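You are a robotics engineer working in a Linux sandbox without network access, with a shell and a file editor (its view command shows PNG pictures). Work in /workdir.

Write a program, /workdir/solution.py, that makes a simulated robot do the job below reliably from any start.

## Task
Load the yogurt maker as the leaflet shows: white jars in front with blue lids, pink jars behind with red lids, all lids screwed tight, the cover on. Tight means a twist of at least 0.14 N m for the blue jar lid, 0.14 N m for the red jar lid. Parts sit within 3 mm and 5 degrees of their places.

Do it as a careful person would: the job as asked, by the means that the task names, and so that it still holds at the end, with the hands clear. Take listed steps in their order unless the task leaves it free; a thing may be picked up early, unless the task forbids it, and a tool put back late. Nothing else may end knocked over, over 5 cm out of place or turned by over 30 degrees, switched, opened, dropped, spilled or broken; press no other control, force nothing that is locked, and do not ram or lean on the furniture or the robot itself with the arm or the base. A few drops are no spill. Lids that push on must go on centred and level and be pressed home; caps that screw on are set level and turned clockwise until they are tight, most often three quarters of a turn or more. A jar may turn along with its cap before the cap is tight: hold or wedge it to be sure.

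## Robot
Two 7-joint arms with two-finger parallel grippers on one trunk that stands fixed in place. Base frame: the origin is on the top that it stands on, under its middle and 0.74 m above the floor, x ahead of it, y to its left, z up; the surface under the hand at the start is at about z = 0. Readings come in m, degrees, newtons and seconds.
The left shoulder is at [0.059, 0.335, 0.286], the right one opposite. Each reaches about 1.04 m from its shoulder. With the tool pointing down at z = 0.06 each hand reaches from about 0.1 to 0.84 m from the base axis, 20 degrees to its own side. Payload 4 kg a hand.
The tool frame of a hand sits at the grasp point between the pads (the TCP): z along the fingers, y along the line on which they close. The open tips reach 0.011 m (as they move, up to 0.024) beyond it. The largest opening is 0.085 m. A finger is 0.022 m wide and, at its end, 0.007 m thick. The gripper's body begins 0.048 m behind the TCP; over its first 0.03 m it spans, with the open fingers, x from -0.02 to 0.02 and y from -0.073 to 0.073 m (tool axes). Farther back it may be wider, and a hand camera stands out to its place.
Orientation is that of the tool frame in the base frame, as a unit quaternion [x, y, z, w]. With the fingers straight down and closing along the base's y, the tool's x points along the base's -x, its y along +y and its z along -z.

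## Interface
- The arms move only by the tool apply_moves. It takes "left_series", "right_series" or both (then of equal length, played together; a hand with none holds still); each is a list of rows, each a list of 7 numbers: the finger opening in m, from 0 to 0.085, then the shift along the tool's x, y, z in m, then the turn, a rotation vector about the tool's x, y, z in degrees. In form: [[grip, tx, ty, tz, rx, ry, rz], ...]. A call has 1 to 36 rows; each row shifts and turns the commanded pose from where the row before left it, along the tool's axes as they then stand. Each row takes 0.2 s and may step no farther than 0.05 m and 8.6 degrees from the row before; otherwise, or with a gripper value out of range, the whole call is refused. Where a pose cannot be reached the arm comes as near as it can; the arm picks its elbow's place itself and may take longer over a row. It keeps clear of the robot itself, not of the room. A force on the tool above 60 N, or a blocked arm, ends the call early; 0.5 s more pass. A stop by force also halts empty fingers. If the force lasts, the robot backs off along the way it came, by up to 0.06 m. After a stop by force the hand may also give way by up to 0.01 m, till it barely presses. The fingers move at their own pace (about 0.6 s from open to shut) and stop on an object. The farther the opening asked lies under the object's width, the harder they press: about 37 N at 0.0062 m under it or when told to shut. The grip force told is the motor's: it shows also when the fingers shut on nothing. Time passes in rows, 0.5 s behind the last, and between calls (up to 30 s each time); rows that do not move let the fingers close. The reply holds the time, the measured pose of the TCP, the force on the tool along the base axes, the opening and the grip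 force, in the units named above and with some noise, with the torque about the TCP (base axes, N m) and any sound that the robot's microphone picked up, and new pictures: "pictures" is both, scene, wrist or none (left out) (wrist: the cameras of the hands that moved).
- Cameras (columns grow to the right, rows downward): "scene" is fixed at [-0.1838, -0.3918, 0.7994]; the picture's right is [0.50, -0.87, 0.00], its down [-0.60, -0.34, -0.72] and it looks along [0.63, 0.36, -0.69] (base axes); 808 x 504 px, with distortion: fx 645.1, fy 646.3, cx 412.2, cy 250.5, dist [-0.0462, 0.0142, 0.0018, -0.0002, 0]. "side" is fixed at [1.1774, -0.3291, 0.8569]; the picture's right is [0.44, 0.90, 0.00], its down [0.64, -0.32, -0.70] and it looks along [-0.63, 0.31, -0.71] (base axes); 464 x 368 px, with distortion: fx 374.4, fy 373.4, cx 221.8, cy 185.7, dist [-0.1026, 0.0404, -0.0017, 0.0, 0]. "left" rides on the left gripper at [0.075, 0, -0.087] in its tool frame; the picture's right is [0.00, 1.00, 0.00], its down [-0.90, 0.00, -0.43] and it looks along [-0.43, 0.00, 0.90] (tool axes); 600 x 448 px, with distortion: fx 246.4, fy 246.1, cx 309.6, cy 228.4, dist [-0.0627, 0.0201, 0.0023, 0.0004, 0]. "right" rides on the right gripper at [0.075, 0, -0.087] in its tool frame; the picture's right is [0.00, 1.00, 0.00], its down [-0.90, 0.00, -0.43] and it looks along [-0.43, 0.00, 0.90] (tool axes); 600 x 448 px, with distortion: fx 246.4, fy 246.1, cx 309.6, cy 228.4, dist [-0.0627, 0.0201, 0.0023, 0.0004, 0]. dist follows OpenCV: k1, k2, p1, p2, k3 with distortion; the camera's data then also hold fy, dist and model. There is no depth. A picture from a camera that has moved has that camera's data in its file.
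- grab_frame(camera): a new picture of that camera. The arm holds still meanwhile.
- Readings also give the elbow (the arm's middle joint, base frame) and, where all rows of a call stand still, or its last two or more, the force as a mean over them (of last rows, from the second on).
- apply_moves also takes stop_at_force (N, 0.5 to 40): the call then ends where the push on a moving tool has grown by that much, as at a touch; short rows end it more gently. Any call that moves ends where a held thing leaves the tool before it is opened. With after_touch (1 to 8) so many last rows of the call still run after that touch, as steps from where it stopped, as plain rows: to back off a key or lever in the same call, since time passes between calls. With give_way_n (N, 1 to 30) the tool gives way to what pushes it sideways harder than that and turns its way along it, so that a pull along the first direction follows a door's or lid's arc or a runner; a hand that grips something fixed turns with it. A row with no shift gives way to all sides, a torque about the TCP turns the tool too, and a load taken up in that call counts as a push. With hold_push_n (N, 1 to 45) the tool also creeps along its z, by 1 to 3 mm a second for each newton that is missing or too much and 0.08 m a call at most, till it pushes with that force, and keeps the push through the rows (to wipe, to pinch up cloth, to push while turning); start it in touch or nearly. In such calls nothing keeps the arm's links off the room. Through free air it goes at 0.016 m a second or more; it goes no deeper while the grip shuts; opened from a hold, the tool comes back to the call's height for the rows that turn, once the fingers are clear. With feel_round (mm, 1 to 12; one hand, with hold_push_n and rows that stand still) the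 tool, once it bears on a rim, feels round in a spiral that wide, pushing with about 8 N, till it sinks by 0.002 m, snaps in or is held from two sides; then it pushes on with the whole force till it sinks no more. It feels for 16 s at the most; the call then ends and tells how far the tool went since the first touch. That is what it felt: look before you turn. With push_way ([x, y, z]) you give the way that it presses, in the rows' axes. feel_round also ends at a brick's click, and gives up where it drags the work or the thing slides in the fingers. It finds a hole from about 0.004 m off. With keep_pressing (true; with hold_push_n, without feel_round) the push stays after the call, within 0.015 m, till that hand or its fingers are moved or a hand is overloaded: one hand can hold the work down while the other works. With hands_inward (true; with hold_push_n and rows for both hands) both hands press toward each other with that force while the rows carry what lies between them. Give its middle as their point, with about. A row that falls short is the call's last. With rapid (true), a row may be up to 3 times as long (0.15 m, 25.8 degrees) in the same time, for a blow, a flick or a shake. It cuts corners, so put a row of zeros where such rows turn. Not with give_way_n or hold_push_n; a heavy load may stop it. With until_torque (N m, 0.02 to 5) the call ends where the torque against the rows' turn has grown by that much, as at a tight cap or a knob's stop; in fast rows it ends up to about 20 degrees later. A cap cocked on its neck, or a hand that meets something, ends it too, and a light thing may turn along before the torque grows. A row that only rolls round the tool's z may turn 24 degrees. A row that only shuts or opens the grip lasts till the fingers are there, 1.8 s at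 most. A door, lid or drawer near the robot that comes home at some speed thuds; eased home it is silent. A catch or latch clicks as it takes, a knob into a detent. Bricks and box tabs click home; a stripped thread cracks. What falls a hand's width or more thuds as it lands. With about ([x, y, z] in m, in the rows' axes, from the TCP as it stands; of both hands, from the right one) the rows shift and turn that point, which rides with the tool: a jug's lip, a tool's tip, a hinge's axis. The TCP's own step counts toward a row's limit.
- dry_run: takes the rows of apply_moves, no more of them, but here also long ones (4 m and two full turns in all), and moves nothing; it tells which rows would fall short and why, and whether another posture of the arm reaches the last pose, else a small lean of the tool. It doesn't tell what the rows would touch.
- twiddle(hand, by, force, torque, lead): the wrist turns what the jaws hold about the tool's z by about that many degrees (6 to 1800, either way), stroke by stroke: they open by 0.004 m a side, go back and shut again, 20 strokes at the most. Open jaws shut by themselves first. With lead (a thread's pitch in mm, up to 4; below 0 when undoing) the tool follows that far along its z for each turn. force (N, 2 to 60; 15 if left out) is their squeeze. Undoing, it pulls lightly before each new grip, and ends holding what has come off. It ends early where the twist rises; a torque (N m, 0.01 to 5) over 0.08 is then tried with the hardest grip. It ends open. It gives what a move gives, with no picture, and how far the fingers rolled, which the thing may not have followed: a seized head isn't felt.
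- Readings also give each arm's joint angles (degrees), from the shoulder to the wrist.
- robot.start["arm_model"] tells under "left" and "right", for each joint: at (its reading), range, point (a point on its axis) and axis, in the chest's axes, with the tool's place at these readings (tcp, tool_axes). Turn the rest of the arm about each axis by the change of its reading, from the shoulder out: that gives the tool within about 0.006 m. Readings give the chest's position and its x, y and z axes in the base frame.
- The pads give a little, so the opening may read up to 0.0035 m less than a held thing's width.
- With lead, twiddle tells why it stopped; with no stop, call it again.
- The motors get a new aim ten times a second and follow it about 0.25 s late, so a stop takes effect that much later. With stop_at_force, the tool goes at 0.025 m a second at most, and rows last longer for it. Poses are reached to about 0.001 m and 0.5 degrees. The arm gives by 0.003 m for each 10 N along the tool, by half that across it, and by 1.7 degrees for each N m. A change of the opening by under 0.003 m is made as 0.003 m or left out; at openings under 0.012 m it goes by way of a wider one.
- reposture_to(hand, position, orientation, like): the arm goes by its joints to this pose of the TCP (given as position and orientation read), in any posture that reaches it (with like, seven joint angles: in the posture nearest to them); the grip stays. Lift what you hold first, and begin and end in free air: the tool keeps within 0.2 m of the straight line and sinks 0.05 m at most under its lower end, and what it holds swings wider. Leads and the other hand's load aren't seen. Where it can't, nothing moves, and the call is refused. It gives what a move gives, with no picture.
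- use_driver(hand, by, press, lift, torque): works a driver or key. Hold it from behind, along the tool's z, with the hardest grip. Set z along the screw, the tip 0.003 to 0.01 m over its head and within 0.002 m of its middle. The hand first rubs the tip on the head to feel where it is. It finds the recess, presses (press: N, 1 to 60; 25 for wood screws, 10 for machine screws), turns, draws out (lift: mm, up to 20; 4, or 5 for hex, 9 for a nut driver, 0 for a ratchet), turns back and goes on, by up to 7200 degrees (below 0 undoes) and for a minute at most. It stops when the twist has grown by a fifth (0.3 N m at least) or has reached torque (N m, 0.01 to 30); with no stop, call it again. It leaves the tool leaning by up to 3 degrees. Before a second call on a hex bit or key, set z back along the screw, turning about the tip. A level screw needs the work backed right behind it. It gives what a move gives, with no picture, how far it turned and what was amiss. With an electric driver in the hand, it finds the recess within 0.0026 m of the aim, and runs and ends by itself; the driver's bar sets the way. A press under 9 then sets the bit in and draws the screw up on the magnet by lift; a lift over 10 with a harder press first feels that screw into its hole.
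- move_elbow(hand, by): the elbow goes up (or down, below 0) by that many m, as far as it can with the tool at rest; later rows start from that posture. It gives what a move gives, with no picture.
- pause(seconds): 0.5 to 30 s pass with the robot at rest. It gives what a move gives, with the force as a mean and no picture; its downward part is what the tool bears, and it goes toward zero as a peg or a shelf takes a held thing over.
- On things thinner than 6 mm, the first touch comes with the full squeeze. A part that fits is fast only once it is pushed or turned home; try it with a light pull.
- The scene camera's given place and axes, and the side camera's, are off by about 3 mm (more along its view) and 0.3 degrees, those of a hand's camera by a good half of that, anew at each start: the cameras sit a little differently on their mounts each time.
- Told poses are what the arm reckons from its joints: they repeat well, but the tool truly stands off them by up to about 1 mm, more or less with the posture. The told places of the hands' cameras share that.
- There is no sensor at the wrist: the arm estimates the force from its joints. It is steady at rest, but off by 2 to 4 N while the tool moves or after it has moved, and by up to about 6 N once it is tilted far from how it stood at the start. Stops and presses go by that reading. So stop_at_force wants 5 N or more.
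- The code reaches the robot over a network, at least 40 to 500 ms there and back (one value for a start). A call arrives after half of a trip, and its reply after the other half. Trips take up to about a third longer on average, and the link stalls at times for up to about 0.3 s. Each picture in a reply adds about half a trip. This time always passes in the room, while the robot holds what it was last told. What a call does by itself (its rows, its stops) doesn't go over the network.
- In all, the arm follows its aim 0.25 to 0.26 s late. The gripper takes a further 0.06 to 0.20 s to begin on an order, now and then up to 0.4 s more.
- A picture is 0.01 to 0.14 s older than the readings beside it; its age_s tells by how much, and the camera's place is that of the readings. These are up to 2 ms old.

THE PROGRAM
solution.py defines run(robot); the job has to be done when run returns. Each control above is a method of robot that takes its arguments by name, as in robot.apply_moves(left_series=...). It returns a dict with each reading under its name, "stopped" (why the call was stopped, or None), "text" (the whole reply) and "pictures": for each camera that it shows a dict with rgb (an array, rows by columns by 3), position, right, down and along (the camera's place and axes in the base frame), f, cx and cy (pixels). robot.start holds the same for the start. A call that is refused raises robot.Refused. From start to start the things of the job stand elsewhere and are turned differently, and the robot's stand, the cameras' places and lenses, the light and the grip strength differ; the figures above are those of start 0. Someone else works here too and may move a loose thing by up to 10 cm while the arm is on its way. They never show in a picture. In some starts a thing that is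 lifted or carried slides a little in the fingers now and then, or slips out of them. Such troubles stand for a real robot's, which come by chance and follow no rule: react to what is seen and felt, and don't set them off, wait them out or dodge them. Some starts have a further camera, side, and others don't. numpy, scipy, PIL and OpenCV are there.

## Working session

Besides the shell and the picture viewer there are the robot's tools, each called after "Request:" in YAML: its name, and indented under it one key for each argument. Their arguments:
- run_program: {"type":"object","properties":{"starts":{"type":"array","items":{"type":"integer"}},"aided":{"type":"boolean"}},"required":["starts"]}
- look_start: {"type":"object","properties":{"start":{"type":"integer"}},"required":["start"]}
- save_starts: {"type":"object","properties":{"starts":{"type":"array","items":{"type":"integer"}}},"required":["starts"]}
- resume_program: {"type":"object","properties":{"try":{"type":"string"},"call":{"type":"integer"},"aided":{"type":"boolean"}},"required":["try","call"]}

Start 0 reads:
time: 0.0
left_position: [0.431, 0.1598, 0.3526]
left_orientation: [0.0, 1.0, 0.0, 0.0]
left_wrist_force: [0.0, 0.0, 0.0]
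left_torque: [0.0, 0.0, 0.0]
left_grip_width: 0.0851
left_grip_force: 0.0
left_joint angles: [-16.0, 22.7, -60.7, 81.6, 19.6, 87.1, 136.3]
left_elbow: [0.2088, 0.3821, 0.676]
right_position: [0.4732, -0.2684, 0.3446]
right_orientation: [0.001, 1.0, -0.001, 0.002]
right_wrist_force: [0.0, 0.0, 0.0]
right_torque: [0.0, 0.0, 0.0]
right_grip_width: 0.0851
right_grip_force: 0.1
right_joint angles: [-36.9, 34.2, -81.2, 81.1, 34.0, 92.3, 139.1]
right_elbow: [0.2378, -0.4782, 0.637]
chest position: [-0.0002, 0.0, 0.2858]
chest axes: [[1.0, 0.0, 0.0], [0.0, 1.0, 0.0], [0.0, 0.0, 1.0]]
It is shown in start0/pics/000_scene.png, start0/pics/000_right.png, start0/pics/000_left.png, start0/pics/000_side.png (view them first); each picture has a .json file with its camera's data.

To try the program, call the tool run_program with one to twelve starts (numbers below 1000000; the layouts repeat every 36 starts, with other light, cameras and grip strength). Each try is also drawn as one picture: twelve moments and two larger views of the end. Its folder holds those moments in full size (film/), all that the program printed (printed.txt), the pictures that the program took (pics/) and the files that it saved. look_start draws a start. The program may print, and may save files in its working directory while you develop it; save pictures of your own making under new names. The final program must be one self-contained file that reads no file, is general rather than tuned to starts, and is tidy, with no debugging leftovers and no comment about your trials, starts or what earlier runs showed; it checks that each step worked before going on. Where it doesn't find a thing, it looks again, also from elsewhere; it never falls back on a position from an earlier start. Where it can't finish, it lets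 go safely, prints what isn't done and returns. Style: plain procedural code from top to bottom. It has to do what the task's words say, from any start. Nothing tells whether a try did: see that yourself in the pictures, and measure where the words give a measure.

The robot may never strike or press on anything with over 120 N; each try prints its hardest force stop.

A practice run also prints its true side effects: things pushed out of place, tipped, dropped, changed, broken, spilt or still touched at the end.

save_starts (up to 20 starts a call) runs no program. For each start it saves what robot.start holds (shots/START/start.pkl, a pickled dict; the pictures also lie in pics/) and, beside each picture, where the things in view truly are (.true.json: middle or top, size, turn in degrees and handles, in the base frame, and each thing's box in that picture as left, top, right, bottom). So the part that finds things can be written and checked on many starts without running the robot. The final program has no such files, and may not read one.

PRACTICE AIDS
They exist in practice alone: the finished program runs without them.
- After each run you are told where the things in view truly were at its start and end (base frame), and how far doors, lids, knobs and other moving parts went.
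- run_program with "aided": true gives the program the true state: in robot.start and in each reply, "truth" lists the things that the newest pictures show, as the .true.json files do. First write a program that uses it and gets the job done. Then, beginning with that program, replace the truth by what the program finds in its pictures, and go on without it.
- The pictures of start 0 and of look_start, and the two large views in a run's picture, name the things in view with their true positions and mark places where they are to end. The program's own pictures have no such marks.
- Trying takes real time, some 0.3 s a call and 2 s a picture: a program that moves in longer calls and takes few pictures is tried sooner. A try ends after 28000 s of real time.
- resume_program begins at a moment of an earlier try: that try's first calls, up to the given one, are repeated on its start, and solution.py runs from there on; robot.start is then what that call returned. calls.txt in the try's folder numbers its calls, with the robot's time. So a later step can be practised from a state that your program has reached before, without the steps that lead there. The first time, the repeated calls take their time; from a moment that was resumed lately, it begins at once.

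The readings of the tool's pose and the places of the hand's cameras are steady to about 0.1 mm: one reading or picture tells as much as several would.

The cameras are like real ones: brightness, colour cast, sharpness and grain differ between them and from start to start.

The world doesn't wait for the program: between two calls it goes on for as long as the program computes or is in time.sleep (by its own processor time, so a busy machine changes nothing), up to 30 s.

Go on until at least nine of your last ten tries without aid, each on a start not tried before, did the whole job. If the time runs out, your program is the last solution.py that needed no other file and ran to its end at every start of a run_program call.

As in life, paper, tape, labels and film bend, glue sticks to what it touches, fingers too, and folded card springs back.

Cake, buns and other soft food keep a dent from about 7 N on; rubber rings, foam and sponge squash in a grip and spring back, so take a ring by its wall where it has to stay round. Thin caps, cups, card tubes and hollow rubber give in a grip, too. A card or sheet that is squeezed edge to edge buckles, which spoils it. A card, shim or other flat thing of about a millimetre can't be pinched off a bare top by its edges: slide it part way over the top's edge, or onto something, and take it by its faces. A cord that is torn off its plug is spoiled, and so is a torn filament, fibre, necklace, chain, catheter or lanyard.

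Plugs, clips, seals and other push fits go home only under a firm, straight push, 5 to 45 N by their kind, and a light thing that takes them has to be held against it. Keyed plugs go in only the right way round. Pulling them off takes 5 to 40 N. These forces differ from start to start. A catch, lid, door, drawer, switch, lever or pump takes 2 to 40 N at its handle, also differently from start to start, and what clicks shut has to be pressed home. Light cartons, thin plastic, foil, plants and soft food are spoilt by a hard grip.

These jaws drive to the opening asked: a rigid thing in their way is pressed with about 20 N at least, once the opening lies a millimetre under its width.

```bash
cd /workdir; ls -laR . | head -50; cat start0/pics/*.json; nproc; python3 -V; pip list 2>/dev/null
```

```text
.:
total 16
drwxr-xr-x  4 agent agent 4096 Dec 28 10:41 .
drwxr-xr-x 22 root  root  4096 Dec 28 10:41 ..
drwxr-xr-x  2 agent agent 4096 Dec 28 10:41 pics
drwxr-xr-x  3 agent agent 4096 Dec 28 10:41 start0

./pics:
total 8
drwxr-xr-x 2 agent agent 4096 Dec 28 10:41 .
drwxr-xr-x 4 agent agent 4096 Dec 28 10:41 ..

./start0:
total 12
drwxr-xr-x 3 agent agent 4096 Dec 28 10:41 .
drwxr-xr-x 4 agent agent 4096 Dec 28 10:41 ..
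drwxr-xr-x 2 agent agent 4096 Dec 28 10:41 pics

./start0/pics:
total 1728
drwxr-xr-x 2 agent agent   4096 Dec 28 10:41 .
drwxr-xr-x 3 agent agent   4096 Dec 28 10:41 ..
-rw-r--r-- 1 agent agent    274 Jan  1  1970 000_left.json
-rw-r--r-- 1 agent agent 383138 Jan  1  1970 000_left.png
-rw-r--r-- 1 agent agent    273 Jan  1  1970 000_right.json
-rw-r--r-- 1 agent agent 402730 Jan  1  1970 000_right.png
-rw-r--r-- 1 agent agent    279 Jan  1  1970 000_scene.json
-rw-r--r-- 1 agent agent 658567 Jan  1  1970 000_scene.png
-rw-r--r-- 1 agent agent    274 Jan  1  1970 000_side.json
-rw-r--r-- 1 agent agent 291303 Jan  1  1970 000_side.png
{"position": [0.3562, 0.1591, 0.4406], "right": [-0.0016, 1.0, -0.0002], "down": [0.9034, 0.0016, 0.4289], "along": [0.4289, 0.0005, -0.9034], "f": 246.4, "cx": 309.6, "cy": 228.4, "fy": 246.1, "dist": [-0.0627, 0.0201, 0.0023, 0.0004, 0], "model": "radial", "age_s": 0.049}{"position": [0.3969, -0.2689, 0.4321], "right": [0.0004, 1.0, -0.002], "down": [0.9014, 0.0004, 0.4331], "along": [0.4331, -0.002, -0.9014], "f": 246.4, "cx": 309.6, "cy": 228.4, "fy": 246.1, "dist": [-0.0627, 0.0201, 0.0023, 0.0004, 0], "model": "radial", "age_s": 0.029}{"position": [-0.1838, -0.3918, 0.7994], "right": [0.4954, -0.8687, 0.0], "down": [-0.6009, -0.3427, -0.7221], "along": [0.6273, 0.3578, -0.6918], "f": 645.1, "cx": 412.2, "cy": 250.5, "fy": 646.3, "dist": [-0.0462, 0.0142, 0.0018, -0.0002, 0], "model": "radial", "age_s": 0.052}{"position": [1.1774, -0.3291, 0.8569], "right": [0.4425, 0.8968, 0.0], "down": [0.6398, -0.3157, -0.7007], "along": [-0.6283, 0.3101, -0.7135], "f": 374.4, "cx": 221.8, "cy": 185.7, "fy": 373.4, "dist": [-0.1026, 0.0404, -0.0017, 0.0, 0], "model": "radial", "age_s": 0.112}2
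Python 3.13.15
```

View /workdir/start0/pics/000_scene.png

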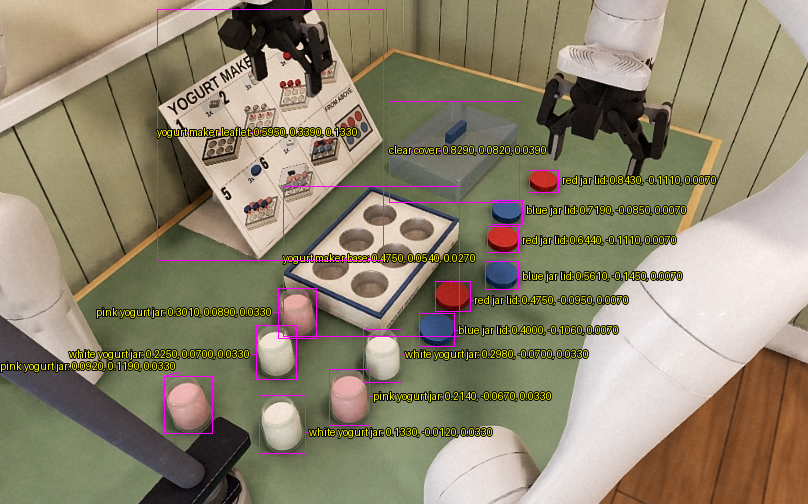

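View /workdir/start0/pics/000_right.png

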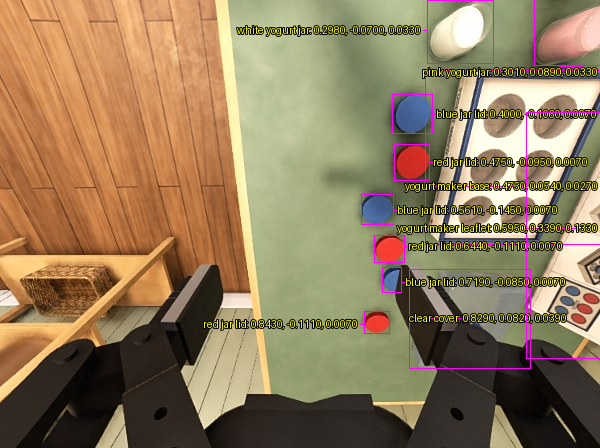

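View /workdir/start0/pics/000_left.png

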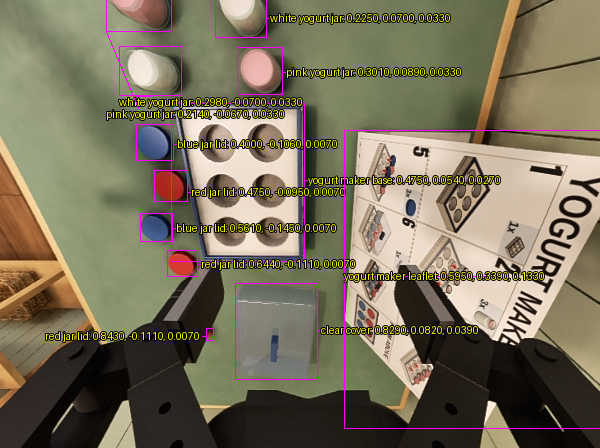

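View /workdir/start0/pics/000_side.png

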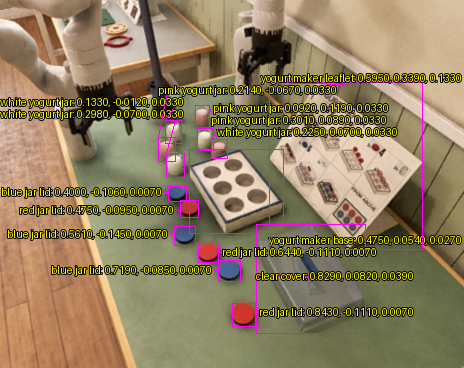

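Request:
save_starts:
  starts: [0,1,2,3,4,5,6,7,8,9,10,11,12,13,14,15,16,17,18,19]

```text
shots/0: start.pkl, pics/000_scene.true.json, pics/000_right.true.json, pics/000_left.true.json, pics/000_side.true.json
shots/1: start.pkl, pics/000_scene.true.json, pics/000_right.true.json, pics/000_left.true.json, pics/000_side.true.json
shots/2: start.pkl, pics/000_scene.true.json, pics/000_right.true.json, pics/000_left.true.json, pics/000_side.true.json
shots/3: start.pkl, pics/000_scene.true.json, pics/000_right.true.json, pics/000_left.true.json, pics/000_side.true.json
shots/4: start.pkl, pics/000_scene.true.json, pics/000_right.true.json, pics/000_left.true.json, pics/000_side.true.json
shots/5: start.pkl, pics/000_scene.true.json, pics/000_right.true.json, pics/000_left.true.json, pics/000_side.true.json
shots/6: start.pkl, pics/000_scene.true.json, pics/000_right.true.json, pics/000_left.true.json, pics/000_side.true.json
shots/7: start.pkl, pics/000_scene.true.json, pics/000_right.true.json, pics/000_left.true.json, pics/000_side.true.json
shots/8: start.pkl, pics/000_scene.true.json, pics/000_right.true.json, pics/000_left.true.json, pics/000_side.true.json
shots/9: start.pkl, pics/000_scene.true.json, pics/000_right.true.json, pics/000_left.true.json, pics/000_side.true.json
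shots/10: start.pkl, pics/000_scene.true.json, pics/000_right.true.json, pics/000_left.true.json, pics/000_side.true.json
shots/11: start.pkl, pics/000_scene.true.json, pics/000_right.true.json, pics/000_left.true.json, pics/000_side.true.json
shots/12: start.pkl, pics/000_scene.true.json, pics/000_right.true.json, pics/000_left.true.json, pics/000_side.true.json
shots/13: start.pkl, pics/000_scene.true.json, pics/000_right.true.json, pics/000_left.true.json, pics/000_side.true.json
shots/14: start.pkl, pics/000_scene.true.json, pics/000_right.true.json, pics/000_left.true.json, pics/000_side.true.json
shots/15: start.pkl, pics/000_scene.true.json, pics/000_right.true.json, pics/000_left.true.json, pics/000_side.true.json
shots/16: start.pkl, pics/000_scene.true.json, pics/000_right.true.json, pics/000_left.true.json, pics/000_side.true.json
shots/17: start.pkl, pics/000_scene.true.json, pics/000_right.true.json, pics/000_left.true.json, pics/000_side.true.json
shots/18: start.pkl, pics/000_scene.true.json, pics/000_right.true.json, pics/000_left.true.json, pics/000_side.true.json
shots/19: start.pkl, pics/000_scene.true.json, pics/000_right.true.json, pics/000_left.true.json, pics/000_side.true.json
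```

Request:
look_start:
  start: 1

```text
time: 0.0
left_position: [0.4444, 0.1179, 0.3217]
left_orientation: [0.0, 1.0, 0.0, 0.0]
left_wrist_force: [0.0, 0.0, 0.0]
left_torque: [0.0, 0.0, 0.0]
left_grip_width: 0.0853
left_grip_force: 0.1
left_joint angles: [1.5, 22.7, -41.0, 81.1, 14.9, 81.6, 137.6]
left_elbow: [0.2188, 0.3331, 0.6751]
right_position: [0.4761, -0.2621, 0.2551]
right_orientation: [0.0, 1.0, 0.0, 0.001]
right_wrist_force: [0.0, 0.0, 0.0]
right_torque: [0.0, 0.0, 0.0]
right_grip_width: 0.0853
right_grip_force: 0.0
right_joint angles: [-34.7, 36.5, -73.3, 92.9, 35.7, 77.7, 136.5]
right_elbow: [0.256, -0.478, 0.628]
chest position: [-0.0, -0.0001, 0.2859]
chest axes: [[1.0, 0.0, 0.0], [0.0, 1.0, 0.0], [0.0, 0.0, 1.0]]
pictures: runs/002_start1/pics/000_scene.png, runs/002_start1/pics/000_right.png, runs/002_start1/pics/000_left.png, runs/002_start1/pics/000_side.png
```

Request:
save_starts:
  starts: [20,21,22,23,24,25,26,27,28,29,30,31,32,33,34,35,36,37,38,39]

```text
shots/20: start.pkl, pics/000_scene.true.json, pics/000_right.true.json, pics/000_left.true.json, pics/000_side.true.json
shots/21: start.pkl, pics/000_scene.true.json, pics/000_right.true.json, pics/000_left.true.json, pics/000_side.true.json
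shots/22: start.pkl, pics/000_scene.true.json, pics/000_right.true.json, pics/000_left.true.json, pics/000_side.true.json
shots/23: start.pkl, pics/000_scene.true.json, pics/000_right.true.json, pics/000_left.true.json, pics/000_side.true.json
shots/24: start.pkl, pics/000_scene.true.json, pics/000_right.true.json, pics/000_left.true.json, pics/000_side.true.json
shots/25: start.pkl, pics/000_scene.true.json, pics/000_right.true.json, pics/000_left.true.json, pics/000_side.true.json
shots/26: start.pkl, pics/000_scene.true.json, pics/000_right.true.json, pics/000_left.true.json, pics/000_side.true.json
shots/27: start.pkl, pics/000_scene.true.json, pics/000_right.true.json, pics/000_left.true.json, pics/000_side.true.json
shots/28: start.pkl, pics/000_scene.true.json, pics/000_right.true.json, pics/000_left.true.json, pics/000_side.true.json
shots/29: start.pkl, pics/000_scene.true.json, pics/000_right.true.json, pics/000_left.true.json, pics/000_side.true.json
shots/30: start.pkl, pics/000_scene.true.json, pics/000_right.true.json, pics/000_left.true.json, pics/000_side.true.json
shots/31: start.pkl, pics/000_scene.true.json, pics/000_right.true.json, pics/000_left.true.json, pics/000_side.true.json
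shots/32: start.pkl, pics/000_scene.true.json, pics/000_right.true.json, pics/000_left.true.json, pics/000_side.true.json
shots/33: start.pkl, pics/000_scene.true.json, pics/000_right.true.json, pics/000_left.true.json, pics/000_side.true.json
shots/34: start.pkl, pics/000_scene.true.json, pics/000_right.true.json, pics/000_left.true.json, pics/000_side.true.json
shots/35: start.pkl, pics/000_scene.true.json, pics/000_right.true.json, pics/000_left.true.json, pics/000_side.true.json
shots/36: start.pkl, pics/000_scene.true.json, pics/000_right.true.json, pics/000_left.true.json, pics/000_side.true.json
shots/37: start.pkl, pics/000_scene.true.json, pics/000_right.true.json, pics/000_left.true.json, pics/000_side.true.json
shots/38: start.pkl, pics/000_scene.true.json, pics/000_right.true.json, pics/000_left.true.json, pics/000_side.true.json
shots/39: start.pkl, pics/000_scene.true.json, pics/000_right.true.json, pics/000_left.true.json, pics/000_side.true.json
```

```bash
cd /workdir; cat shots/0/pics/000_scene.true.json; echo; ls shots/0/pics; python3 -c "
import pickle
s=pickle.load(open('shots/0/start.pkl','rb'))
for k,v in s.items():
    if k=='pictures':
        for c,p in v.items(): print(c,{a:(b if a!='rgb' else b.shape) for a,b in p.items()})
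    else: print(k,v)
import numpy,scipy,cv2;print(numpy.__version__,scipy.__version__,cv2.__version__)
"; python3 -c "import matplotlib"; python3 -c "import mujoco"
```

```text
{"time_s": 0.0, "things": [{"name": "yogurt maker base", "centre": [0.475, 0.054, 0.027], "size": [0.262, 0.186, 0.054], "yaw": 0.0, "tilt": 0, "foot_top_z": [0.0, 0.054], "box": [283, 186, 459, 336]}, {"name": "white yogurt jar", "centre": [0.298, -0.07, 0.033], "size": [0.054, 0.054, 0.066], "yaw": -5.0, "tilt": 0, "foot_top_z": [0.0, 0.066], "box": [363, 329, 401, 382]}, {"name": "white yogurt jar", "centre": [0.225, 0.07, 0.033], "size": [0.054, 0.054, 0.066], "yaw": -4.0, "tilt": 0, "foot_top_z": [0.0, 0.066], "box": [256, 325, 296, 379]}, {"name": "white yogurt jar", "centre": [0.133, -0.012, 0.033], "size": [0.054, 0.054, 0.066], "yaw": -12.0, "tilt": 0, "foot_top_z": [0.0, 0.066], "box": [259, 395, 305, 453]}, {"name": "pink yogurt jar", "centre": [0.301, 0.089, 0.033], "size": [0.054, 0.054, 0.066], "yaw": -2.0, "tilt": 0, "foot_top_z": [0.0, 0.066], "box": [278, 288, 316, 338]}, {"name": "pink yogurt jar", "centre": [0.214, -0.067, 0.033], "size": [0.054, 0.054, 0.066], "yaw": -14.0, "tilt": 0, "foot_top_z": [0.0, 0.066], "box": [329, 369, 369, 425]}, {"name": "pink yogurt jar", "centre": [0.092, 0.119, 0.033], "size": [0.054, 0.054, 0.066], "yaw": -3.0, "tilt": 0, "foot_top_z": [0.0, 0.066], "box": [164, 376, 212, 433]}, {"name": "clear cover", "centre": [0.829, 0.082, 0.039], "size": [0.245, 0.169, 0.078], "yaw": -5.0, "tilt": 0, "foot_top_z": [0.0, 0.078], "box": [389, 101, 519, 202]}, {"name": "blue jar lid", "centre": [0.4, -0.106, 0.007], "size": [0.055, 0.055, 0.014], "yaw": 6.0, "tilt": 0, "foot_top_z": [0.0, 0.014], "box": [419, 313, 454, 346]}, {"name": "blue jar lid", "centre":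 [0.561, -0.145, 0.007], "size": [0.055, 0.055, 0.014], "yaw": 115.0, "tilt": 0, "foot_top_z": [0.0, 0.014], "box": [485, 261, 518, 289]}, {"name": "blue jar lid", "centre": [0.719, -0.085, 0.007], "size": [0.055, 0.055, 0.014], "yaw": 5.0, "tilt": 0, "foot_top_z": [0.0, 0.014], "box": [491, 200, 522, 224]}, {"name": "red jar lid", "centre": [0.475, -0.095, 0.007], "size": [0.055, 0.055, 0.014], "yaw": 0.0, "tilt": 0, "foot_top_z": [0.0, 0.014], "box": [435, 281, 470, 311]}, {"name": "red jar lid", "centre": [0.644, -0.111, 0.007], "size": [0.055, 0.055, 0.014], "yaw": 4.0, "tilt": 0, "foot_top_z": [0.0, 0.014], "box": [487, 226, 518, 252]}, {"name": "red jar lid", "centre": [0.843, -0.111, 0.007], "size": [0.055, 0.055, 0.014], "yaw": 82.0, "tilt": 0, "foot_top_z": [0.0, 0.014], "box": [529, 170, 558, 192]}, {"name": "yogurt maker leaflet", "centre": [0.595, 0.339, 0.133], "size": [0.42, 0.193, 0.265], "yaw": 1.0, "tilt": 0, "foot_top_z": [0.0, 0.265], "box": [157, 9, 383, 260]}]}
000_left.json
000_left.png
000_left.true.json
000_right.json
000_right.png
000_right.true.json
000_scene.json
000_scene.png
000_scene.true.json
000_side.json
000_side.png
000_side.true.json
stopped None
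text time: 0.0
left_position: [0.431, 0.1598, 0.3526]
left_orientation: [0.0, 1.0, 0.0, 0.0]
left_wrist_force: [0.0, 0.0, 0.0]
left_torque: [0.0, 0.0, 0.0]
left_grip_width: 0.0851
left_grip_force: 0.0
left_joint angles: [-16.0, 22.7, -60.7, 81.6, 19.6, 87.1, 136.3]
left_elbow: [0.2088, 0.3821, 0.676]
right_position: [0.4732, -0.2684, 0.3446]
right_orientation: [0.001, 1.0, -0.001, 0.002]
right_wrist_force: [0.0, 0.0, 0.0]
right_torque: [0.0, 0.0, 0.0]
right_grip_width: 0.0851
right_grip_force: 0.1
right_joint angles: [-36.9, 34.2, -81.2, 81.1, 34.0, 92.3, 139.1]
right_elbow: [0.2378, -0.4782, 0.637]
chest position: [-0.0002, 0.0, 0.2858]
chest axes: [[1.0, 0.0, 0.0], [0.0, 1.0, 0.0], [0.0, 0.0, 1.0]]
time 0.0
left_position [0.431, 0.1598, 0.3526]
left_orientation [0.0, 1.0, 0.0, 0.0]
left_wrist_force [0.0, 0.0, 0.0]
left_torque [0.0, 0.0, 0.0]
left_grip_width 0.0851
left_grip_force 0.0
left_joint angles [-16.0, 22.7, -60.7, 81.6, 19.6, 87.1, 136.3]
left_elbow [0.2088, 0.3821, 0.676]
right_position [0.4732, -0.2684, 0.3446]
right_orientation [0.001, 1.0, -0.001, 0.002]
right_wrist_force [0.0, 0.0, 0.0]
right_torque [0.0, 0.0, 0.0]
right_grip_width 0.0851
right_grip_force 0.1
right_joint angles [-36.9, 34.2, -81.2, 81.1, 34.0, 92.3, 139.1]
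right_elbow [0.2378, -0.4782, 0.637]
chest position [-0.0002, 0.0, 0.2858]
chest axes [[1.0, 0.0, 0.0], [0.0, 1.0, 0.0], [0.0, 0.0, 1.0]]
scene {'position': array([-0.1838, -0.3918,  0.7994]), 'right': array([ 0.4954, -0.8687,  0.    ]), 'down': array([-0.6009, -0.3427, -0.7221]), 'along': array([ 0.6273,  0.3578, -0.6918]), 'f': 645.1, 'cx': 412.2, 'cy': 250.5, 'fy': 646.3, 'dist': array([-0.0462,  0.0142,  0.0018, -0.0002,  0.    ]), 'model': 'radial', 'age_s': 0.052, 'rgb': (504, 808, 3)}
right {'position': array([ 0.3969, -0.2689,  0.4321]), 'right': array([ 4.e-04,  1.e+00, -2.e-03]), 'down': array([9.014e-01, 4.000e-04, 4.331e-01]), 'along': array([ 0.4331, -0.002 , -0.9014]), 'f': 246.4, 'cx': 309.6, 'cy': 228.4, 'fy': 246.1, 'dist': array([-0.0627,  0.0201,  0.0023,  0.0004,  0.    ]), 'model': 'radial', 'age_s': 0.029, 'rgb': (448, 600, 3)}
left {'position': array([0.3562, 0.1591, 0.4406]), 'right': array([-1.6e-03,  1.0e+00, -2.0e-04]), 'down': array([0.9034, 0.0016, 0.4289]), 'along': array([ 4.289e-01,  5.000e-04, -9.034e-01]), 'f': 246.4, 'cx': 309.6, 'cy': 228.4, 'fy': 246.1, 'dist': array([-0.0627,  0.0201,  0.0023,  0.0004,  0.    ]), 'model': 'radial', 'age_s': 0.049, 'rgb': (448, 600, 3)}
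side {'position': array([ 1.1774, -0.3291,  0.8569]), 'right': array([0.4425, 0.8968, 0.    ]), 'down': array([ 0.6398, -0.3157, -0.7007]), 'along': array([-0.6283,  0.3101, -0.7135]), 'f': 374.4, 'cx': 221.8, 'cy': 185.7, 'fy': 373.4, 'dist': array([-0.1026,  0.0404, -0.0017,  0.    ,  0.    ]), 'model': 'radial', 'age_s': 0.112, 'rgb': (368, 464, 3)}
arm_model {'left': {'at': [-15.97, 22.68, -60.68, 81.57, 19.64, 87.07, 136.26], 'range': [[-175.0, 175.0], [-126.0, 126.0], [-175.0, 175.0], [2.0, 145.0], [-175.0, 175.0], [-117.0, 117.0], [-175.0, 175.0]], 'point': [[0.06, 0.33, -0.1283], [0.0585, 0.3352, 0.0], [0.1347, 0.3636, 0.1942], [0.2086, 0.3815, 0.3904], [0.3549, 0.2332, 0.3818], [0.4312, 0.1599, 0.3764], [0.431, 0.1597, 0.2089]], 'axis': [[0.0, 0.0, -1.0], [-0.2752, 0.9614, 0.0], [0.3706, 0.1061, 0.9227], [0.6387, 0.6921, -0.3362], [0.7213, -0.6907, -0.0515], [0.6916, 0.7223, -0.0005], [-0.0006, 0.0, -1.0]], 'slides': [False, False, False, False, False, False, False], 'tcp': [0.4309, 0.1597, 0.0669], 'tool_axes': [[-1.0, 0.0003, 0.0006], [0.0003, 1.0, 0.0], [-0.0006, 0.0, -1.0]]}, 'right': {'at': [-36.94, 34.17, -81.19, 81.14, 33.97, 92.34, 139.06], 'range': [[-175.0, 175.0], [-126.0, 126.0], [-175.0, 175.0], [2.0, 145.0], [-175.0, 175.0], [-117.0, 117.0], [-175.0, 175.0]], 'point': [[0.06, -0.33, -0.1283], [0.0568, -0.3343, 0.0], [0.1474, -0.4104, 0.1741], [0.2383, -0.4775, 0.3517], [0.3923, -0.3374, 0.3641], [0.4722, -0.2681, 0.3686], [0.4727, -0.2683, 0.2011]], 'axis': [[0.0, 0.0, 1.0], [0.6009, 0.7993, 0.0], [-0.449, 0.3375, -0.8273], [-0.5615, 0.6137, 0.5551], [-0.756, -0.6532, -0.0424], [-0.6537, 0.7568, -0.0038], [-0.0037, 0.0018, 1.0]], 'slides': [False, False, False, False, False, False, False], 'tcp': [0.4732, -0.2685, 0.0591], 'tool_axes': [[-1.0, 0.0022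, -0.0037], [0.0022, 1.0, -0.0018], [0.0037, -0.0018, -1.0]]}}
2.3.5 1.16.1 4.12.0Traceback (most recent call last):
  File "<string>", line 1, in <module>
    import matplotlib
ModuleNotFoundError: No module named 'matplotlib'
```

```bash
cd /workdir; mkdir -p dev; cat > dev/survey.py <<'E'
import json,glob,pickle,numpy as np,cv2
def truth(s):
    out={}
    for f in glob.glob(f'shots/{s}/pics/*.true.json'):
        for t in json.load(open(f))['things']:
            out[(t['name'],tuple(t['centre']))]=t
    return list(out.values())
if __name__=='__main__':
  for s in range(40):
    T=truth(s); st=pickle.load(open(f'shots/{s}/start.pkl','rb'))
    print(s,list(st['pictures']),len(T),'scene',st['pictures']['scene']['position'],st['pictures']['scene']['rgb'].shape, st['pictures']['left']['rgb'].shape,st['pictures']['left']['f'],st['chest position'])
    for t in T:
        if 'jar' not in t['name']: print('    ',t['name'],t['centre'],t['size'],t['yaw'])
    print('     J',[(t['name'][0],*t['centre'][:2]) for t in T if t['name'].endswith('jar')],[t['size'] for t in T if t['name'].endswith('jar')][0])
    print('     L',[(t['name'][0],*t['centre'][:2]) for t in T if t['name'].endswith('lid')],[t['size'] for t in T if t['name'].endswith('lid')][0])
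E
python3 dev/survey.py | head -130
```

```text
0 ['scene', 'right', 'left', 'side'] 15 scene [-0.1838 -0.3918  0.7994] (504, 808, 3) (448, 600, 3) 246.4 [-0.0002, 0.0, 0.2858]
     yogurt maker base [0.475, 0.054, 0.027] [0.262, 0.186, 0.054] 0.0
     clear cover [0.829, 0.082, 0.039] [0.245, 0.169, 0.078] -5.0
     yogurt maker leaflet [0.595, 0.339, 0.133] [0.42, 0.193, 0.265] 1.0
     J [('w', 0.298, -0.07), ('w', 0.225, 0.07), ('w', 0.133, -0.012), ('p', 0.301, 0.089), ('p', 0.214, -0.067), ('p', 0.092, 0.119)] [0.054, 0.054, 0.066]
     L [('b', 0.4, -0.106), ('b', 0.561, -0.145), ('b', 0.719, -0.085), ('r', 0.475, -0.095), ('r', 0.644, -0.111), ('r', 0.843, -0.111)] [0.055, 0.055, 0.014]
1 ['scene', 'right', 'left', 'side'] 15 scene [-0.2291 -0.2752  0.6531] (504, 808, 3) (448, 600, 3) 246.4 [-0.0, -0.0001, 0.2859]
     yogurt maker base [0.54, 0.082, 0.027] [0.262, 0.186, 0.054] -2.0
     clear cover [0.888, 0.08, 0.039] [0.245, 0.169, 0.078] -3.0
     yogurt maker leaflet [0.557, 0.337, 0.133] [0.42, 0.193, 0.265] 0.0
     J [('w', 0.336, -0.062), ('w', 0.305, 0.19), ('w', 0.192, -0.138), ('p', 0.313, 0.104), ('p', 0.256, 0.002), ('p', 0.216, 0.132)] [0.054, 0.054, 0.066]
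     L [('b', 0.416, -0.117), ('b', 0.607, -0.088), ('b', 0.786, -0.163), ('r', 0.52, -0.082), ('r', 0.622, -0.184), ('r', 0.89, -0.116)] [0.055, 0.055, 0.014]
2 ['scene', 'right', 'left', 'side'] 15 scene [ 0.563  -1.0513  0.7431] (504, 808, 3) (448, 600, 3) 246.4 [-0.0001, -0.0, 0.2858]
     yogurt maker base [0.495, -0.167, 0.027] [0.262, 0.186, 0.054] -40.0
     clear cover [0.69, -0.383, 0.039] [0.245, 0.169, 0.078] -42.0
     yogurt maker leaflet [0.636, 0.045, 0.133] [0.42, 0.193, 0.265] -43.0
     J [('w', 0.267, -0.099), ('w', 0.251, 0.03), ('w', 0.112, 0.023), ('p', 0.387, 0.031), ('p', 0.145, -0.127), ('p', 0.339, 0.173)] [0.054, 0.054, 0.066]
     L [('b', 0.233, -0.204), ('b', 0.417, -0.312), ('b', 0.447, -0.493), ('r', 0.363, -0.247), ('r', 0.347, -0.364), ('r', 0.595, -0.519)] [0.055, 0.055, 0.014]
3 ['scene', 'right', 'left', 'side'] 15 scene [ 1.247  -0.2928  0.871 ] (504, 808, 3) (448, 600, 3) 246.4 [0.0, -0.0, 0.2857]
     yogurt maker base [0.623, 0.096, 0.027] [0.262, 0.186, 0.054] 0.0
     clear cover [0.925, 0.068, 0.039] [0.245, 0.169, 0.078] 2.0
     yogurt maker leaflet [0.623, 0.32, 0.133] [0.42, 0.193, 0.265] -3.0
     J [('w', 0.408, -0.1), ('w', 0.386, 0.165), ('w', 0.223, -0.088), ('p', 0.42, 0.053), ('p', 0.329, 0.018), ('p', 0.296, 0.211)] [0.054, 0.054, 0.066]
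     L [('b', 0.5, -0.094), ('b', 0.655, -0.075), ('b', 0.714, -0.162), ('r', 0.575, -0.095), ('r', 0.769, -0.073), ('r', 0.864, -0.201)] [0.055, 0.055, 0.014]
4 ['scene', 'right', 'left', 'side'] 15 scene [ 1.2409 -0.4338  0.6954] (504, 808, 3) (448, 600, 3) 246.4 [-0.0001, -0.0, 0.2857]
     yogurt maker base [0.511, 0.077, 0.027] [0.262, 0.186, 0.054] 1.0
     clear cover [0.814, 0.048, 0.039] [0.245, 0.169, 0.078] -3.0
     yogurt maker leaflet [0.6, 0.312, 0.133] [0.42, 0.193, 0.265] -4.0
     J [('w', 0.293, -0.095), ('w', 0.212, 0.13), ('w', 0.115, -0.115), ('p', 0.315, 0.122), ('p', 0.199, -0.105), ('p', 0.17, 0.04)] [0.054, 0.054, 0.066]
     L [('b', 0.388, -0.104), ('b', 0.557, -0.13), ('b', 0.681, -0.186), ('r', 0.466, -0.09), ('r', 0.706, -0.1), ('r', 0.789, -0.13)] [0.055, 0.055, 0.014]
5 ['scene', 'right', 'left', 'side'] 15 scene [ 1.2272 -0.4521  0.8174] (504, 808, 3) (448, 600, 3) 246.4 [-0.0002, -0.0, 0.2859]
     yogurt maker base [0.622, 0.061, 0.027] [0.262, 0.186, 0.054] -1.0
     clear cover [0.925, 0.077, 0.039] [0.245, 0.169, 0.078] -6.0
     yogurt maker leaflet [0.707, 0.299, 0.133] [0.42, 0.193, 0.265] 1.0
     J [('w', 0.422, -0.003), ('w', 0.286, 0.148), ('w', 0.236, -0.068), ('p', 0.371, 0.141), ('p', 0.371, -0.138), ('p', 0.329, -0.006)] [0.054, 0.054, 0.066]
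     L [('b', 0.467, -0.152), ('b', 0.672, -0.076), ('b', 0.74, -0.192), ('r', 0.587, -0.132), ('r', 0.796, -0.087), ('r', 0.923, -0.128)] [0.055, 0.055, 0.014]
6 ['scene', 'right', 'left', 'side'] 15 scene [ 1.2115 -0.534   0.6497] (504, 808, 3) (448, 600, 3) 246.4 [0.0, -0.0, 0.286]
     yogurt maker base [0.494, 0.08, 0.027] [0.262, 0.186, 0.054] -1.0
     clear cover [0.815, 0.081, 0.039] [0.245, 0.169, 0.078] -14.0
     yogurt maker leaflet [0.593, 0.333, 0.133] [0.42, 0.193, 0.265] 3.0
     J [('w', 0.312, -0.053), ('w', 0.243, 0.159), ('w', 0.124, -0.055), ('p', 0.285, 0.068), ('p', 0.208, -0.047), ('p', 0.096, 0.134)] [0.054, 0.054, 0.066]
     L [('b', 0.388, -0.1), ('b', 0.556, -0.091), ('b', 0.719, -0.113), ('r', 0.47, -0.107), ('r', 0.587, -0.171), ('r', 0.811, -0.129)] [0.055, 0.055, 0.014]
7 ['scene', 'right', 'left', 'side'] 15 scene [ 1.0993 -0.3615  0.8701] (504, 808, 3) (448, 600, 3) 246.4 [-0.0001, 0.0001, 0.2858]
     yogurt maker base [0.502, 0.073, 0.027] [0.262, 0.186, 0.054] 7.0
     clear cover [0.788, 0.084, 0.039] [0.245, 0.169, 0.078] -4.0
     yogurt maker leaflet [0.563, 0.294, 0.133] [0.42, 0.193, 0.265] 0.0
     J [('w', 0.294, -0.096), ('w', 0.26, 0.195), ('w', 0.121, -0.13), ('p', 0.301, 0.002), ('p', 0.183, -0.016), ('p', 0.146, 0.151)] [0.054, 0.054, 0.066]
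     L [('b', 0.373, -0.097), ('b', 0.55, -0.11), ('b', 0.737, -0.161), ('r', 0.463, -0.132), ('r', 0.637, -0.114), ('r', 0.822, -0.138)] [0.055, 0.055, 0.014]
8 ['scene', 'right', 'left', 'side'] 15 scene [ 1.2489 -0.5003  0.7039] (504, 808, 3) (448, 600, 3) 246.4 [-0.0, 0.0001, 0.286]
     yogurt maker base [0.59, 0.072, 0.027] [0.262, 0.186, 0.054] -13.0
     clear cover [0.896, 0.065, 0.039] [0.245, 0.169, 0.078] 0.0
     yogurt maker leaflet [0.523, 0.328, 0.133] [0.42, 0.193, 0.265] -1.0
     J [('w', 0.402, -0.101), ('w', 0.366, 0.182), ('w', 0.228, -0.097), ('p', 0.391, 0.078), ('p', 0.318, -0.095), ('p', 0.263, 0.176)] [0.054, 0.054, 0.066]
     L [('b', 0.487, -0.131), ('b', 0.66, -0.095), ('b', 0.826, -0.119), ('r', 0.571, -0.14), ('r', 0.734, -0.123), ('r', 0.941, -0.141)] [0.055, 0.055, 0.014]
9 ['scene', 'right', 'left', 'side'] 15 scene [ 1.3191 -0.3377  0.742 ] (504, 808, 3) (448, 600, 3) 246.4 [-0.0001, 0.0001, 0.2857]
     yogurt maker base [0.598, 0.082, 0.027] [0.262, 0.186, 0.054] -1.0
     clear cover [0.911, 0.062, 0.039] [0.245, 0.169, 0.078] 2.0
     yogurt maker leaflet [0.684, 0.33, 0.133] [0.42, 0.193, 0.265] 0.0
     J [('w', 0.393, -0.012), ('w', 0.402, 0.18), ('w', 0.34, -0.104), ('p', 0.414, 0.086), ('p', 0.316, 0.01), ('p', 0.266, 0.181)] [0.054, 0.054, 0.066]
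     L [('b', 0.475, -0.092), ('b', 0.66, -0.13), ('b', 0.816, -0.089), ('r', 0.574, -0.159), ('r', 0.741, -0.068), ('r', 0.928, -0.113)] [0.055, 0.055, 0.014]
10 ['scene', 'right', 'left', 'side'] 15 scene [ 0.9509 -0.1892  0.9064] (504, 808, 3) (448, 600, 3) 246.4 [0.0002, 0.0002, 0.2858]
     yogurt maker base [0.386, 0.087, 0.027] [0.262, 0.186, 0.054] -1.0
     clear cover [0.673, 0.054, 0.039] [0.245, 0.169, 0.078] -1.0
     yogurt maker leaflet [0.466, 0.315, 0.133] [0.42, 0.193, 0.265] 4.0
     J [('w', 0.191, -0.006), ('w', 0.128, 0.11), ('w', 0.084, -0.115), ('p', 0.206, 0.12), ('p', 0.179, -0.107), ('p', 0.045, 0.144)] [0.054, 0.054, 0.066]
     L [('b', 0.266, -0.104), ('b', 0.458, -0.094), ('b', 0.635, -0.129), ('r', 0.359, -0.127), ('r', 0.452, -0.171), ('r', 0.752, -0.119)] [0.055, 0.055, 0.014]
11 ['scene', 'right', 'left', 'side'] 15 scene [ 1.16   -0.3133  0.9429] (504, 808, 3) (448, 600, 3) 246.4 [0.0, -0.0002, 0.2858]
     yogurt maker base [0.583, 0.05, 0.027] [0.262, 0.186, 0.054] 1.0
     clear cover [0.901, 0.076, 0.039] [0.245, 0.169, 0.078] 11.0
     yogurt maker leaflet [0.648, 0.322, 0.133] [0.42, 0.193, 0.265] -6.0
     J [('w', 0.386, 0.003), ('w', 0.345, 0.18), ('w', 0.224, -0.086), ('p', 0.364, 0.097), ('p', 0.29, -0.005), ('p', 0.188, 0.023)] [0.054, 0.054, 0.066]
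     L [('b', 0.487, -0.134), ('b', 0.651, -0.132), ('b', 0.834, -0.078), ('r', 0.574, -0.1), ('r', 0.752, -0.112), ('r', 0.893, -0.191)] [0.055, 0.055, 0.014]
12 ['scene', 'right', 'left', 'side'] 15 scene [ 1.2837 -0.4748  0.757 ] (504, 808, 3) (448, 600, 3) 246.4 [-0.0001, -0.0, 0.2858]
     yogurt maker base [0.584, 0.059, 0.027] [0.262, 0.186, 0.054] -5.0
     clear cover [0.902, 0.082, 0.039] [0.245, 0.169, 0.078] 166.0
     yogurt maker leaflet [0.542, 0.321, 0.133] [0.42, 0.193, 0.265] 2.0
     J [('w', 0.396, -0.076), ('w', 0.321, 0.093), ('w', 0.216, -0.102), ('p', 0.398, 0.071), ('p', 0.314, -0.099), ('p', 0.22, -0.013)] [0.054, 0.054, 0.066]
     L [('b', 0.488, -0.118), ('b', 0.67, -0.121), ('b', 0.823, -0.147), ('r', 0.567, -0.102), ('r', 0.745, -0.095), ('r', 0.945, -0.073)] [0.055, 0.055, 0.014]
13 ['scene', 'right', 'left', 'side'] 15 scene [ 1.1066 -0.2677  0.9184] (504, 808, 3) (448, 600, 3) 246.4 [0.0, 0.0, 0.2857]
     yogurt maker base [0.55, 0.085, 0.027] [0.262, 0.186, 0.054] -2.0
     clear cover [0.836, 0.088, 0.039] [0.245, 0.169, 0.078] -6.0
     yogurt maker leaflet [0.582, 0.322, 0.133] [0.42, 0.193, 0.265] -2.0
     J [('w', 0.351, -0.111), ('w', 0.335, 0.166), ('w', 0.182, -0.034), ('p', 0.35, 0.028), ('p', 0.267, -0.026), ('p', 0.163, 0.052)] [0.054, 0.054, 0.066]
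     L [('b', 0.442, -0.133), ('b', 0.603, -0.076), ('b', 0.67, -0.205), ('r', 0.526, -0.079), ('r', 0.678, -0.1), ('r', 0.797, -0.198)] [0.055, 0.055, 0.014]
14 ['scene', 'right', 'left', 'side'] 15 scene [-0.4756  0.1422  1.1117] (504, 808, 3) (448, 600, 3) 246.4 [0.0002, -0.0001, 0.286]
     yogurt maker base [0.453, -0.16, 0.027] [0.262, 0.186, 0.054] -41.0
     clear cover [0.696, -0.377, 0.039] [0.245, 0.169, 0.078] -43.0
     yogurt maker leaflet [0.584, 0.068, 0.133] [0.42, 0.193, 0.265] -53.0
     J [('w', 0.226, -0.12), ('w', 0.26, 0.03), ('w', 0.102, 0.052), ('p', 0.347, 0.0), ('p', 0.126, -0.136), ('p', 0.177, 0.113)] [0.054, 0.054, 0.066]
     L [('b', 0.245, -0.21), ('b', 0.376, -0.332), ('b', 0.347, -0.442), ('r', 0.323, -0.252), ('r', 0.491, -0.422), ('r', 0.61, -0.533)] [0.055, 0.055, 0.014]
15 ['scene', 'right', 'left', 'side'] 15 scene [ 1.1813 -0.4916  0.8785] (504, 808, 3) (448, 600, 3) 246.4 [-0.0001, 0.0001, 0.2858]
     yogurt maker base [0.537, 0.035, 0.027] [0.262, 0.186, 0.054] 4.0
     clear cover [0.884, 0.038, 0.039] [0.245, 0.169, 0.078] -6.0
     yogurt maker leaflet [0.506, 0.253, 0.133] [0.42, 0.193, 0.265] 0.0
     J [('w', 0.337, -0.102), ('w', 0.24, 0.134), ('w', 0.186, -0.202), ('p', 0.312, 0.029), ('p', 0.26, -0.066), ('p', 0.229, 0.031)] [0.054, 0.054, 0.066]
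     L [('b', 0.434, -0.168), ('b', 0.602, -0.183), ('b', 0.778, -0.177), ('r', 0.52, -0.16), ('r', 0.686, -0.129), ('r', 0.88, -0.113)] [0.055, 0.055, 0.014]
16 ['scene', 'right', 'left', 'side'] 15 scene [ 1.3487 -0.3764  0.72  ] (504, 808, 3) (448, 600, 3) 246.4 [-0.0, -0.0, 0.2858]
     yogurt maker base [0.616, 0.07, 0.027] [0.262, 0.186, 0.054] -1.0
     clear cover [0.929, 0.062, 0.039] [0.245, 0.169, 0.078] -8.0
     yogurt maker leaflet [0.551, 0.329, 0.133] [0.42, 0.193, 0.265] -1.0
     J [('w', 0.386, -0.071), ('w', 0.322, 0.128), ('w', 0.235, -0.082), ('p', 0.43, 0.166), ('p', 0.326, 0.025), ('p', 0.199, 0.098)] [0.054, 0.054, 0.066]
     L [('b', 0.602, -0.191), ('b', 0.674, -0.096), ('b', 0.732, -0.216), ('r', 0.556, -0.083), ('r', 0.785, -0.115), ('r', 0.907, -0.179)] [0.055, 0.055, 0.014]
17 ['scene', 'right', 'left', 'side'] 15 scene [ 1.000e-04 -9.708e-01  7.804e-01] (504, 808, 3) (448, 600, 3) 246.4 [-0.0001, 0.0001, 0.2859]
     yogurt maker base [0.435, -0.241, 0.027] [0.262, 0.186, 0.054] -88.0
     clear cover [0.438, -0.566, 0.039] [0.245, 0.169, 0.078] -83.0
     yogurt maker leaflet [0.674, -0.335, 0.133] [0.42, 0.193, 0.265] -85.0
     J [('w', 0.316, -0.058), ('w', 0.518, 0.037), ('w', 0.239, 0.066), ('p', 0.545, -0.053), ('p', 0.209, -0.038), ('p', 0.382, 0.124)] [0.054, 0.054, 0.066]
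     L [('b', 0.255, -0.147), ('b', 0.226, -0.31), ('b', 0.196, -0.478), ('r', 0.247, -0.225), ('r', 0.285, -0.464), ('r', 0.242, -0.613)] [0.055, 0.055, 0.014]
18 ['scene', 'right', 'left', 'side'] 15 scene [ 1.1785 -0.3652  0.8507] (504, 808, 3) (448, 600, 3) 246.4 [0.0, -0.0001, 0.2858]
     yogurt maker base [0.428, 0.013, 0.027] [0.262, 0.186, 0.054] -1.0
     clear cover [0.804, 0.006, 0.039] [0.245, 0.169, 0.078] -168.0
     yogurt maker leaflet [0.455, 0.259, 0.133] [0.42, 0.193, 0.265] -2.0
     J [('w', 0.247, -0.053), ('w', 0.181, 0.11), ('w', 0.167, -0.188), ('p', 0.248, 0.032), ('p', 0.16, -0.003), ('p', 0.052, -0.115)] [0.054, 0.054, 0.066]
     L [('b', 0.43, -0.243), ('b', 0.511, -0.148), ('b', 0.619, -0.238), ('r', 0.35, -0.151), ('r', 0.616, -0.024), ('r', 0.701, -0.156)] [0.055, 0.055, 0.014]
19 ['scene', 'right', 'left', 'side'] 15 scene [ 1.2244 -0.4327  0.8613] (504, 808, 3) (448, 600, 3) 246.4 [0.0001, -0.0, 0.2859]
     yogurt maker base [0.59, 0.078, 0.027] [0.262, 0.186, 0.054] 3.0
     clear cover [0.942, 0.075, 0.039] [0.245, 0.169, 0.078] 2.0
     yogurt maker leaflet [0.575, 0.304, 0.133] [0.42, 0.193, 0.265] -3.0
     J [('w', 0.385, -0.074), ('w', 0.288, 0.157), ('w', 0.293, -0.098), ('p', 0.397, 0.092), ('p', 0.312, 0.002), ('p', 0.187, 0.016)] [0.054, 0.054, 0.066]
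     L [('b', 0.497, -0.12), ('b', 0.663, -0.11), ('b', 0.823, -0.084), ('r', 0.577, -0.138), ('r', 0.746, -0.112), ('r', 0.913, -0.123)] [0.055, 0.055, 0.014]
20 ['scene', 'right', 'left', 'side'] 15 scene [ 1.0949 -0.3909  0.8775] (504, 808, 3) (448, 600, 3) 246.4 [0.0002, 0.0, 0.2858]
     yogurt maker base [0.55, 0.095, 0.027] [0.262, 0.186, 0.054] 2.0
     clear cover [0.83, 0.087, 0.039] [0.245, 0.169, 0.078] 5.0
     yogurt maker leaflet [0.629, 0.334, 0.133] [0.42, 0.193, 0.265] -3.0
     J [('w', 0.355, -0.016), ('w', 0.262, 0.051), ('w', 0.185, -0.057), ('p', 0.36, 0.188), ('p', 0.353, -0.102), ('p', 0.172, 0.154)] [0.054, 0.054, 0.066]
     L [('b', 0.447, -0.092), ('b', 0.608, -0.109), ('b', 0.768, -0.143), ('r', 0.525, -0.095), ('r', 0.69, -0.136), ('r', 0.867, -0.13)] [0.055, 0.055, 0.014]
21 ['scene', 'right', 'left', 'side'] 15 scene [-0.1138 -0.1997  0.8294] (504, 808, 3) (448, 600, 3) 246.4 [0.0, 0.0001, 0.2858]
     yogurt maker base [0.58, 0.07, 0.027] [0.262, 0.186, 0.054] 2.0
     clear cover [0.902, 0.1, 0.039] [0.245, 0.169, 0.078] 0.0
     yogurt maker leaflet [0.499, 0.305, 0.133] [0.42, 0.193, 0.265] -2.0Traceback (most recent call last):
  File "/workdir/dev/survey.py", line 13, in <module>
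    if 'jar' not in t['name']: print('    ',t['name'],t['centre'],t['size'],t['yaw'])
                               ~~~~~^^^^^^^^^^^^^^^^^^^^^^^^^^^^^^^^^^^^^^^^^^^^^^^^^
BrokenPipeError: [Errno 32] Broken pipe
```

```bash
cd /workdir; python3 -c "
import cv2,numpy as np
for k in range(4):
    ims=[]
    for s in range(k*9,k*9+9):
        im=cv2.imread(f'shots/{s}/pics/000_scene.png'); im=cv2.resize(im,(640,420)); cv2.putText(im,str(s),(5,25),0,1,(0,255,255),2); ims.append(im)
    cv2.imwrite(f'dev/m{k}.png',np.vstack([np.hstack(ims[i*3:i*3+3]) for i in range(3)]))
"
```

```text
(no output)
```

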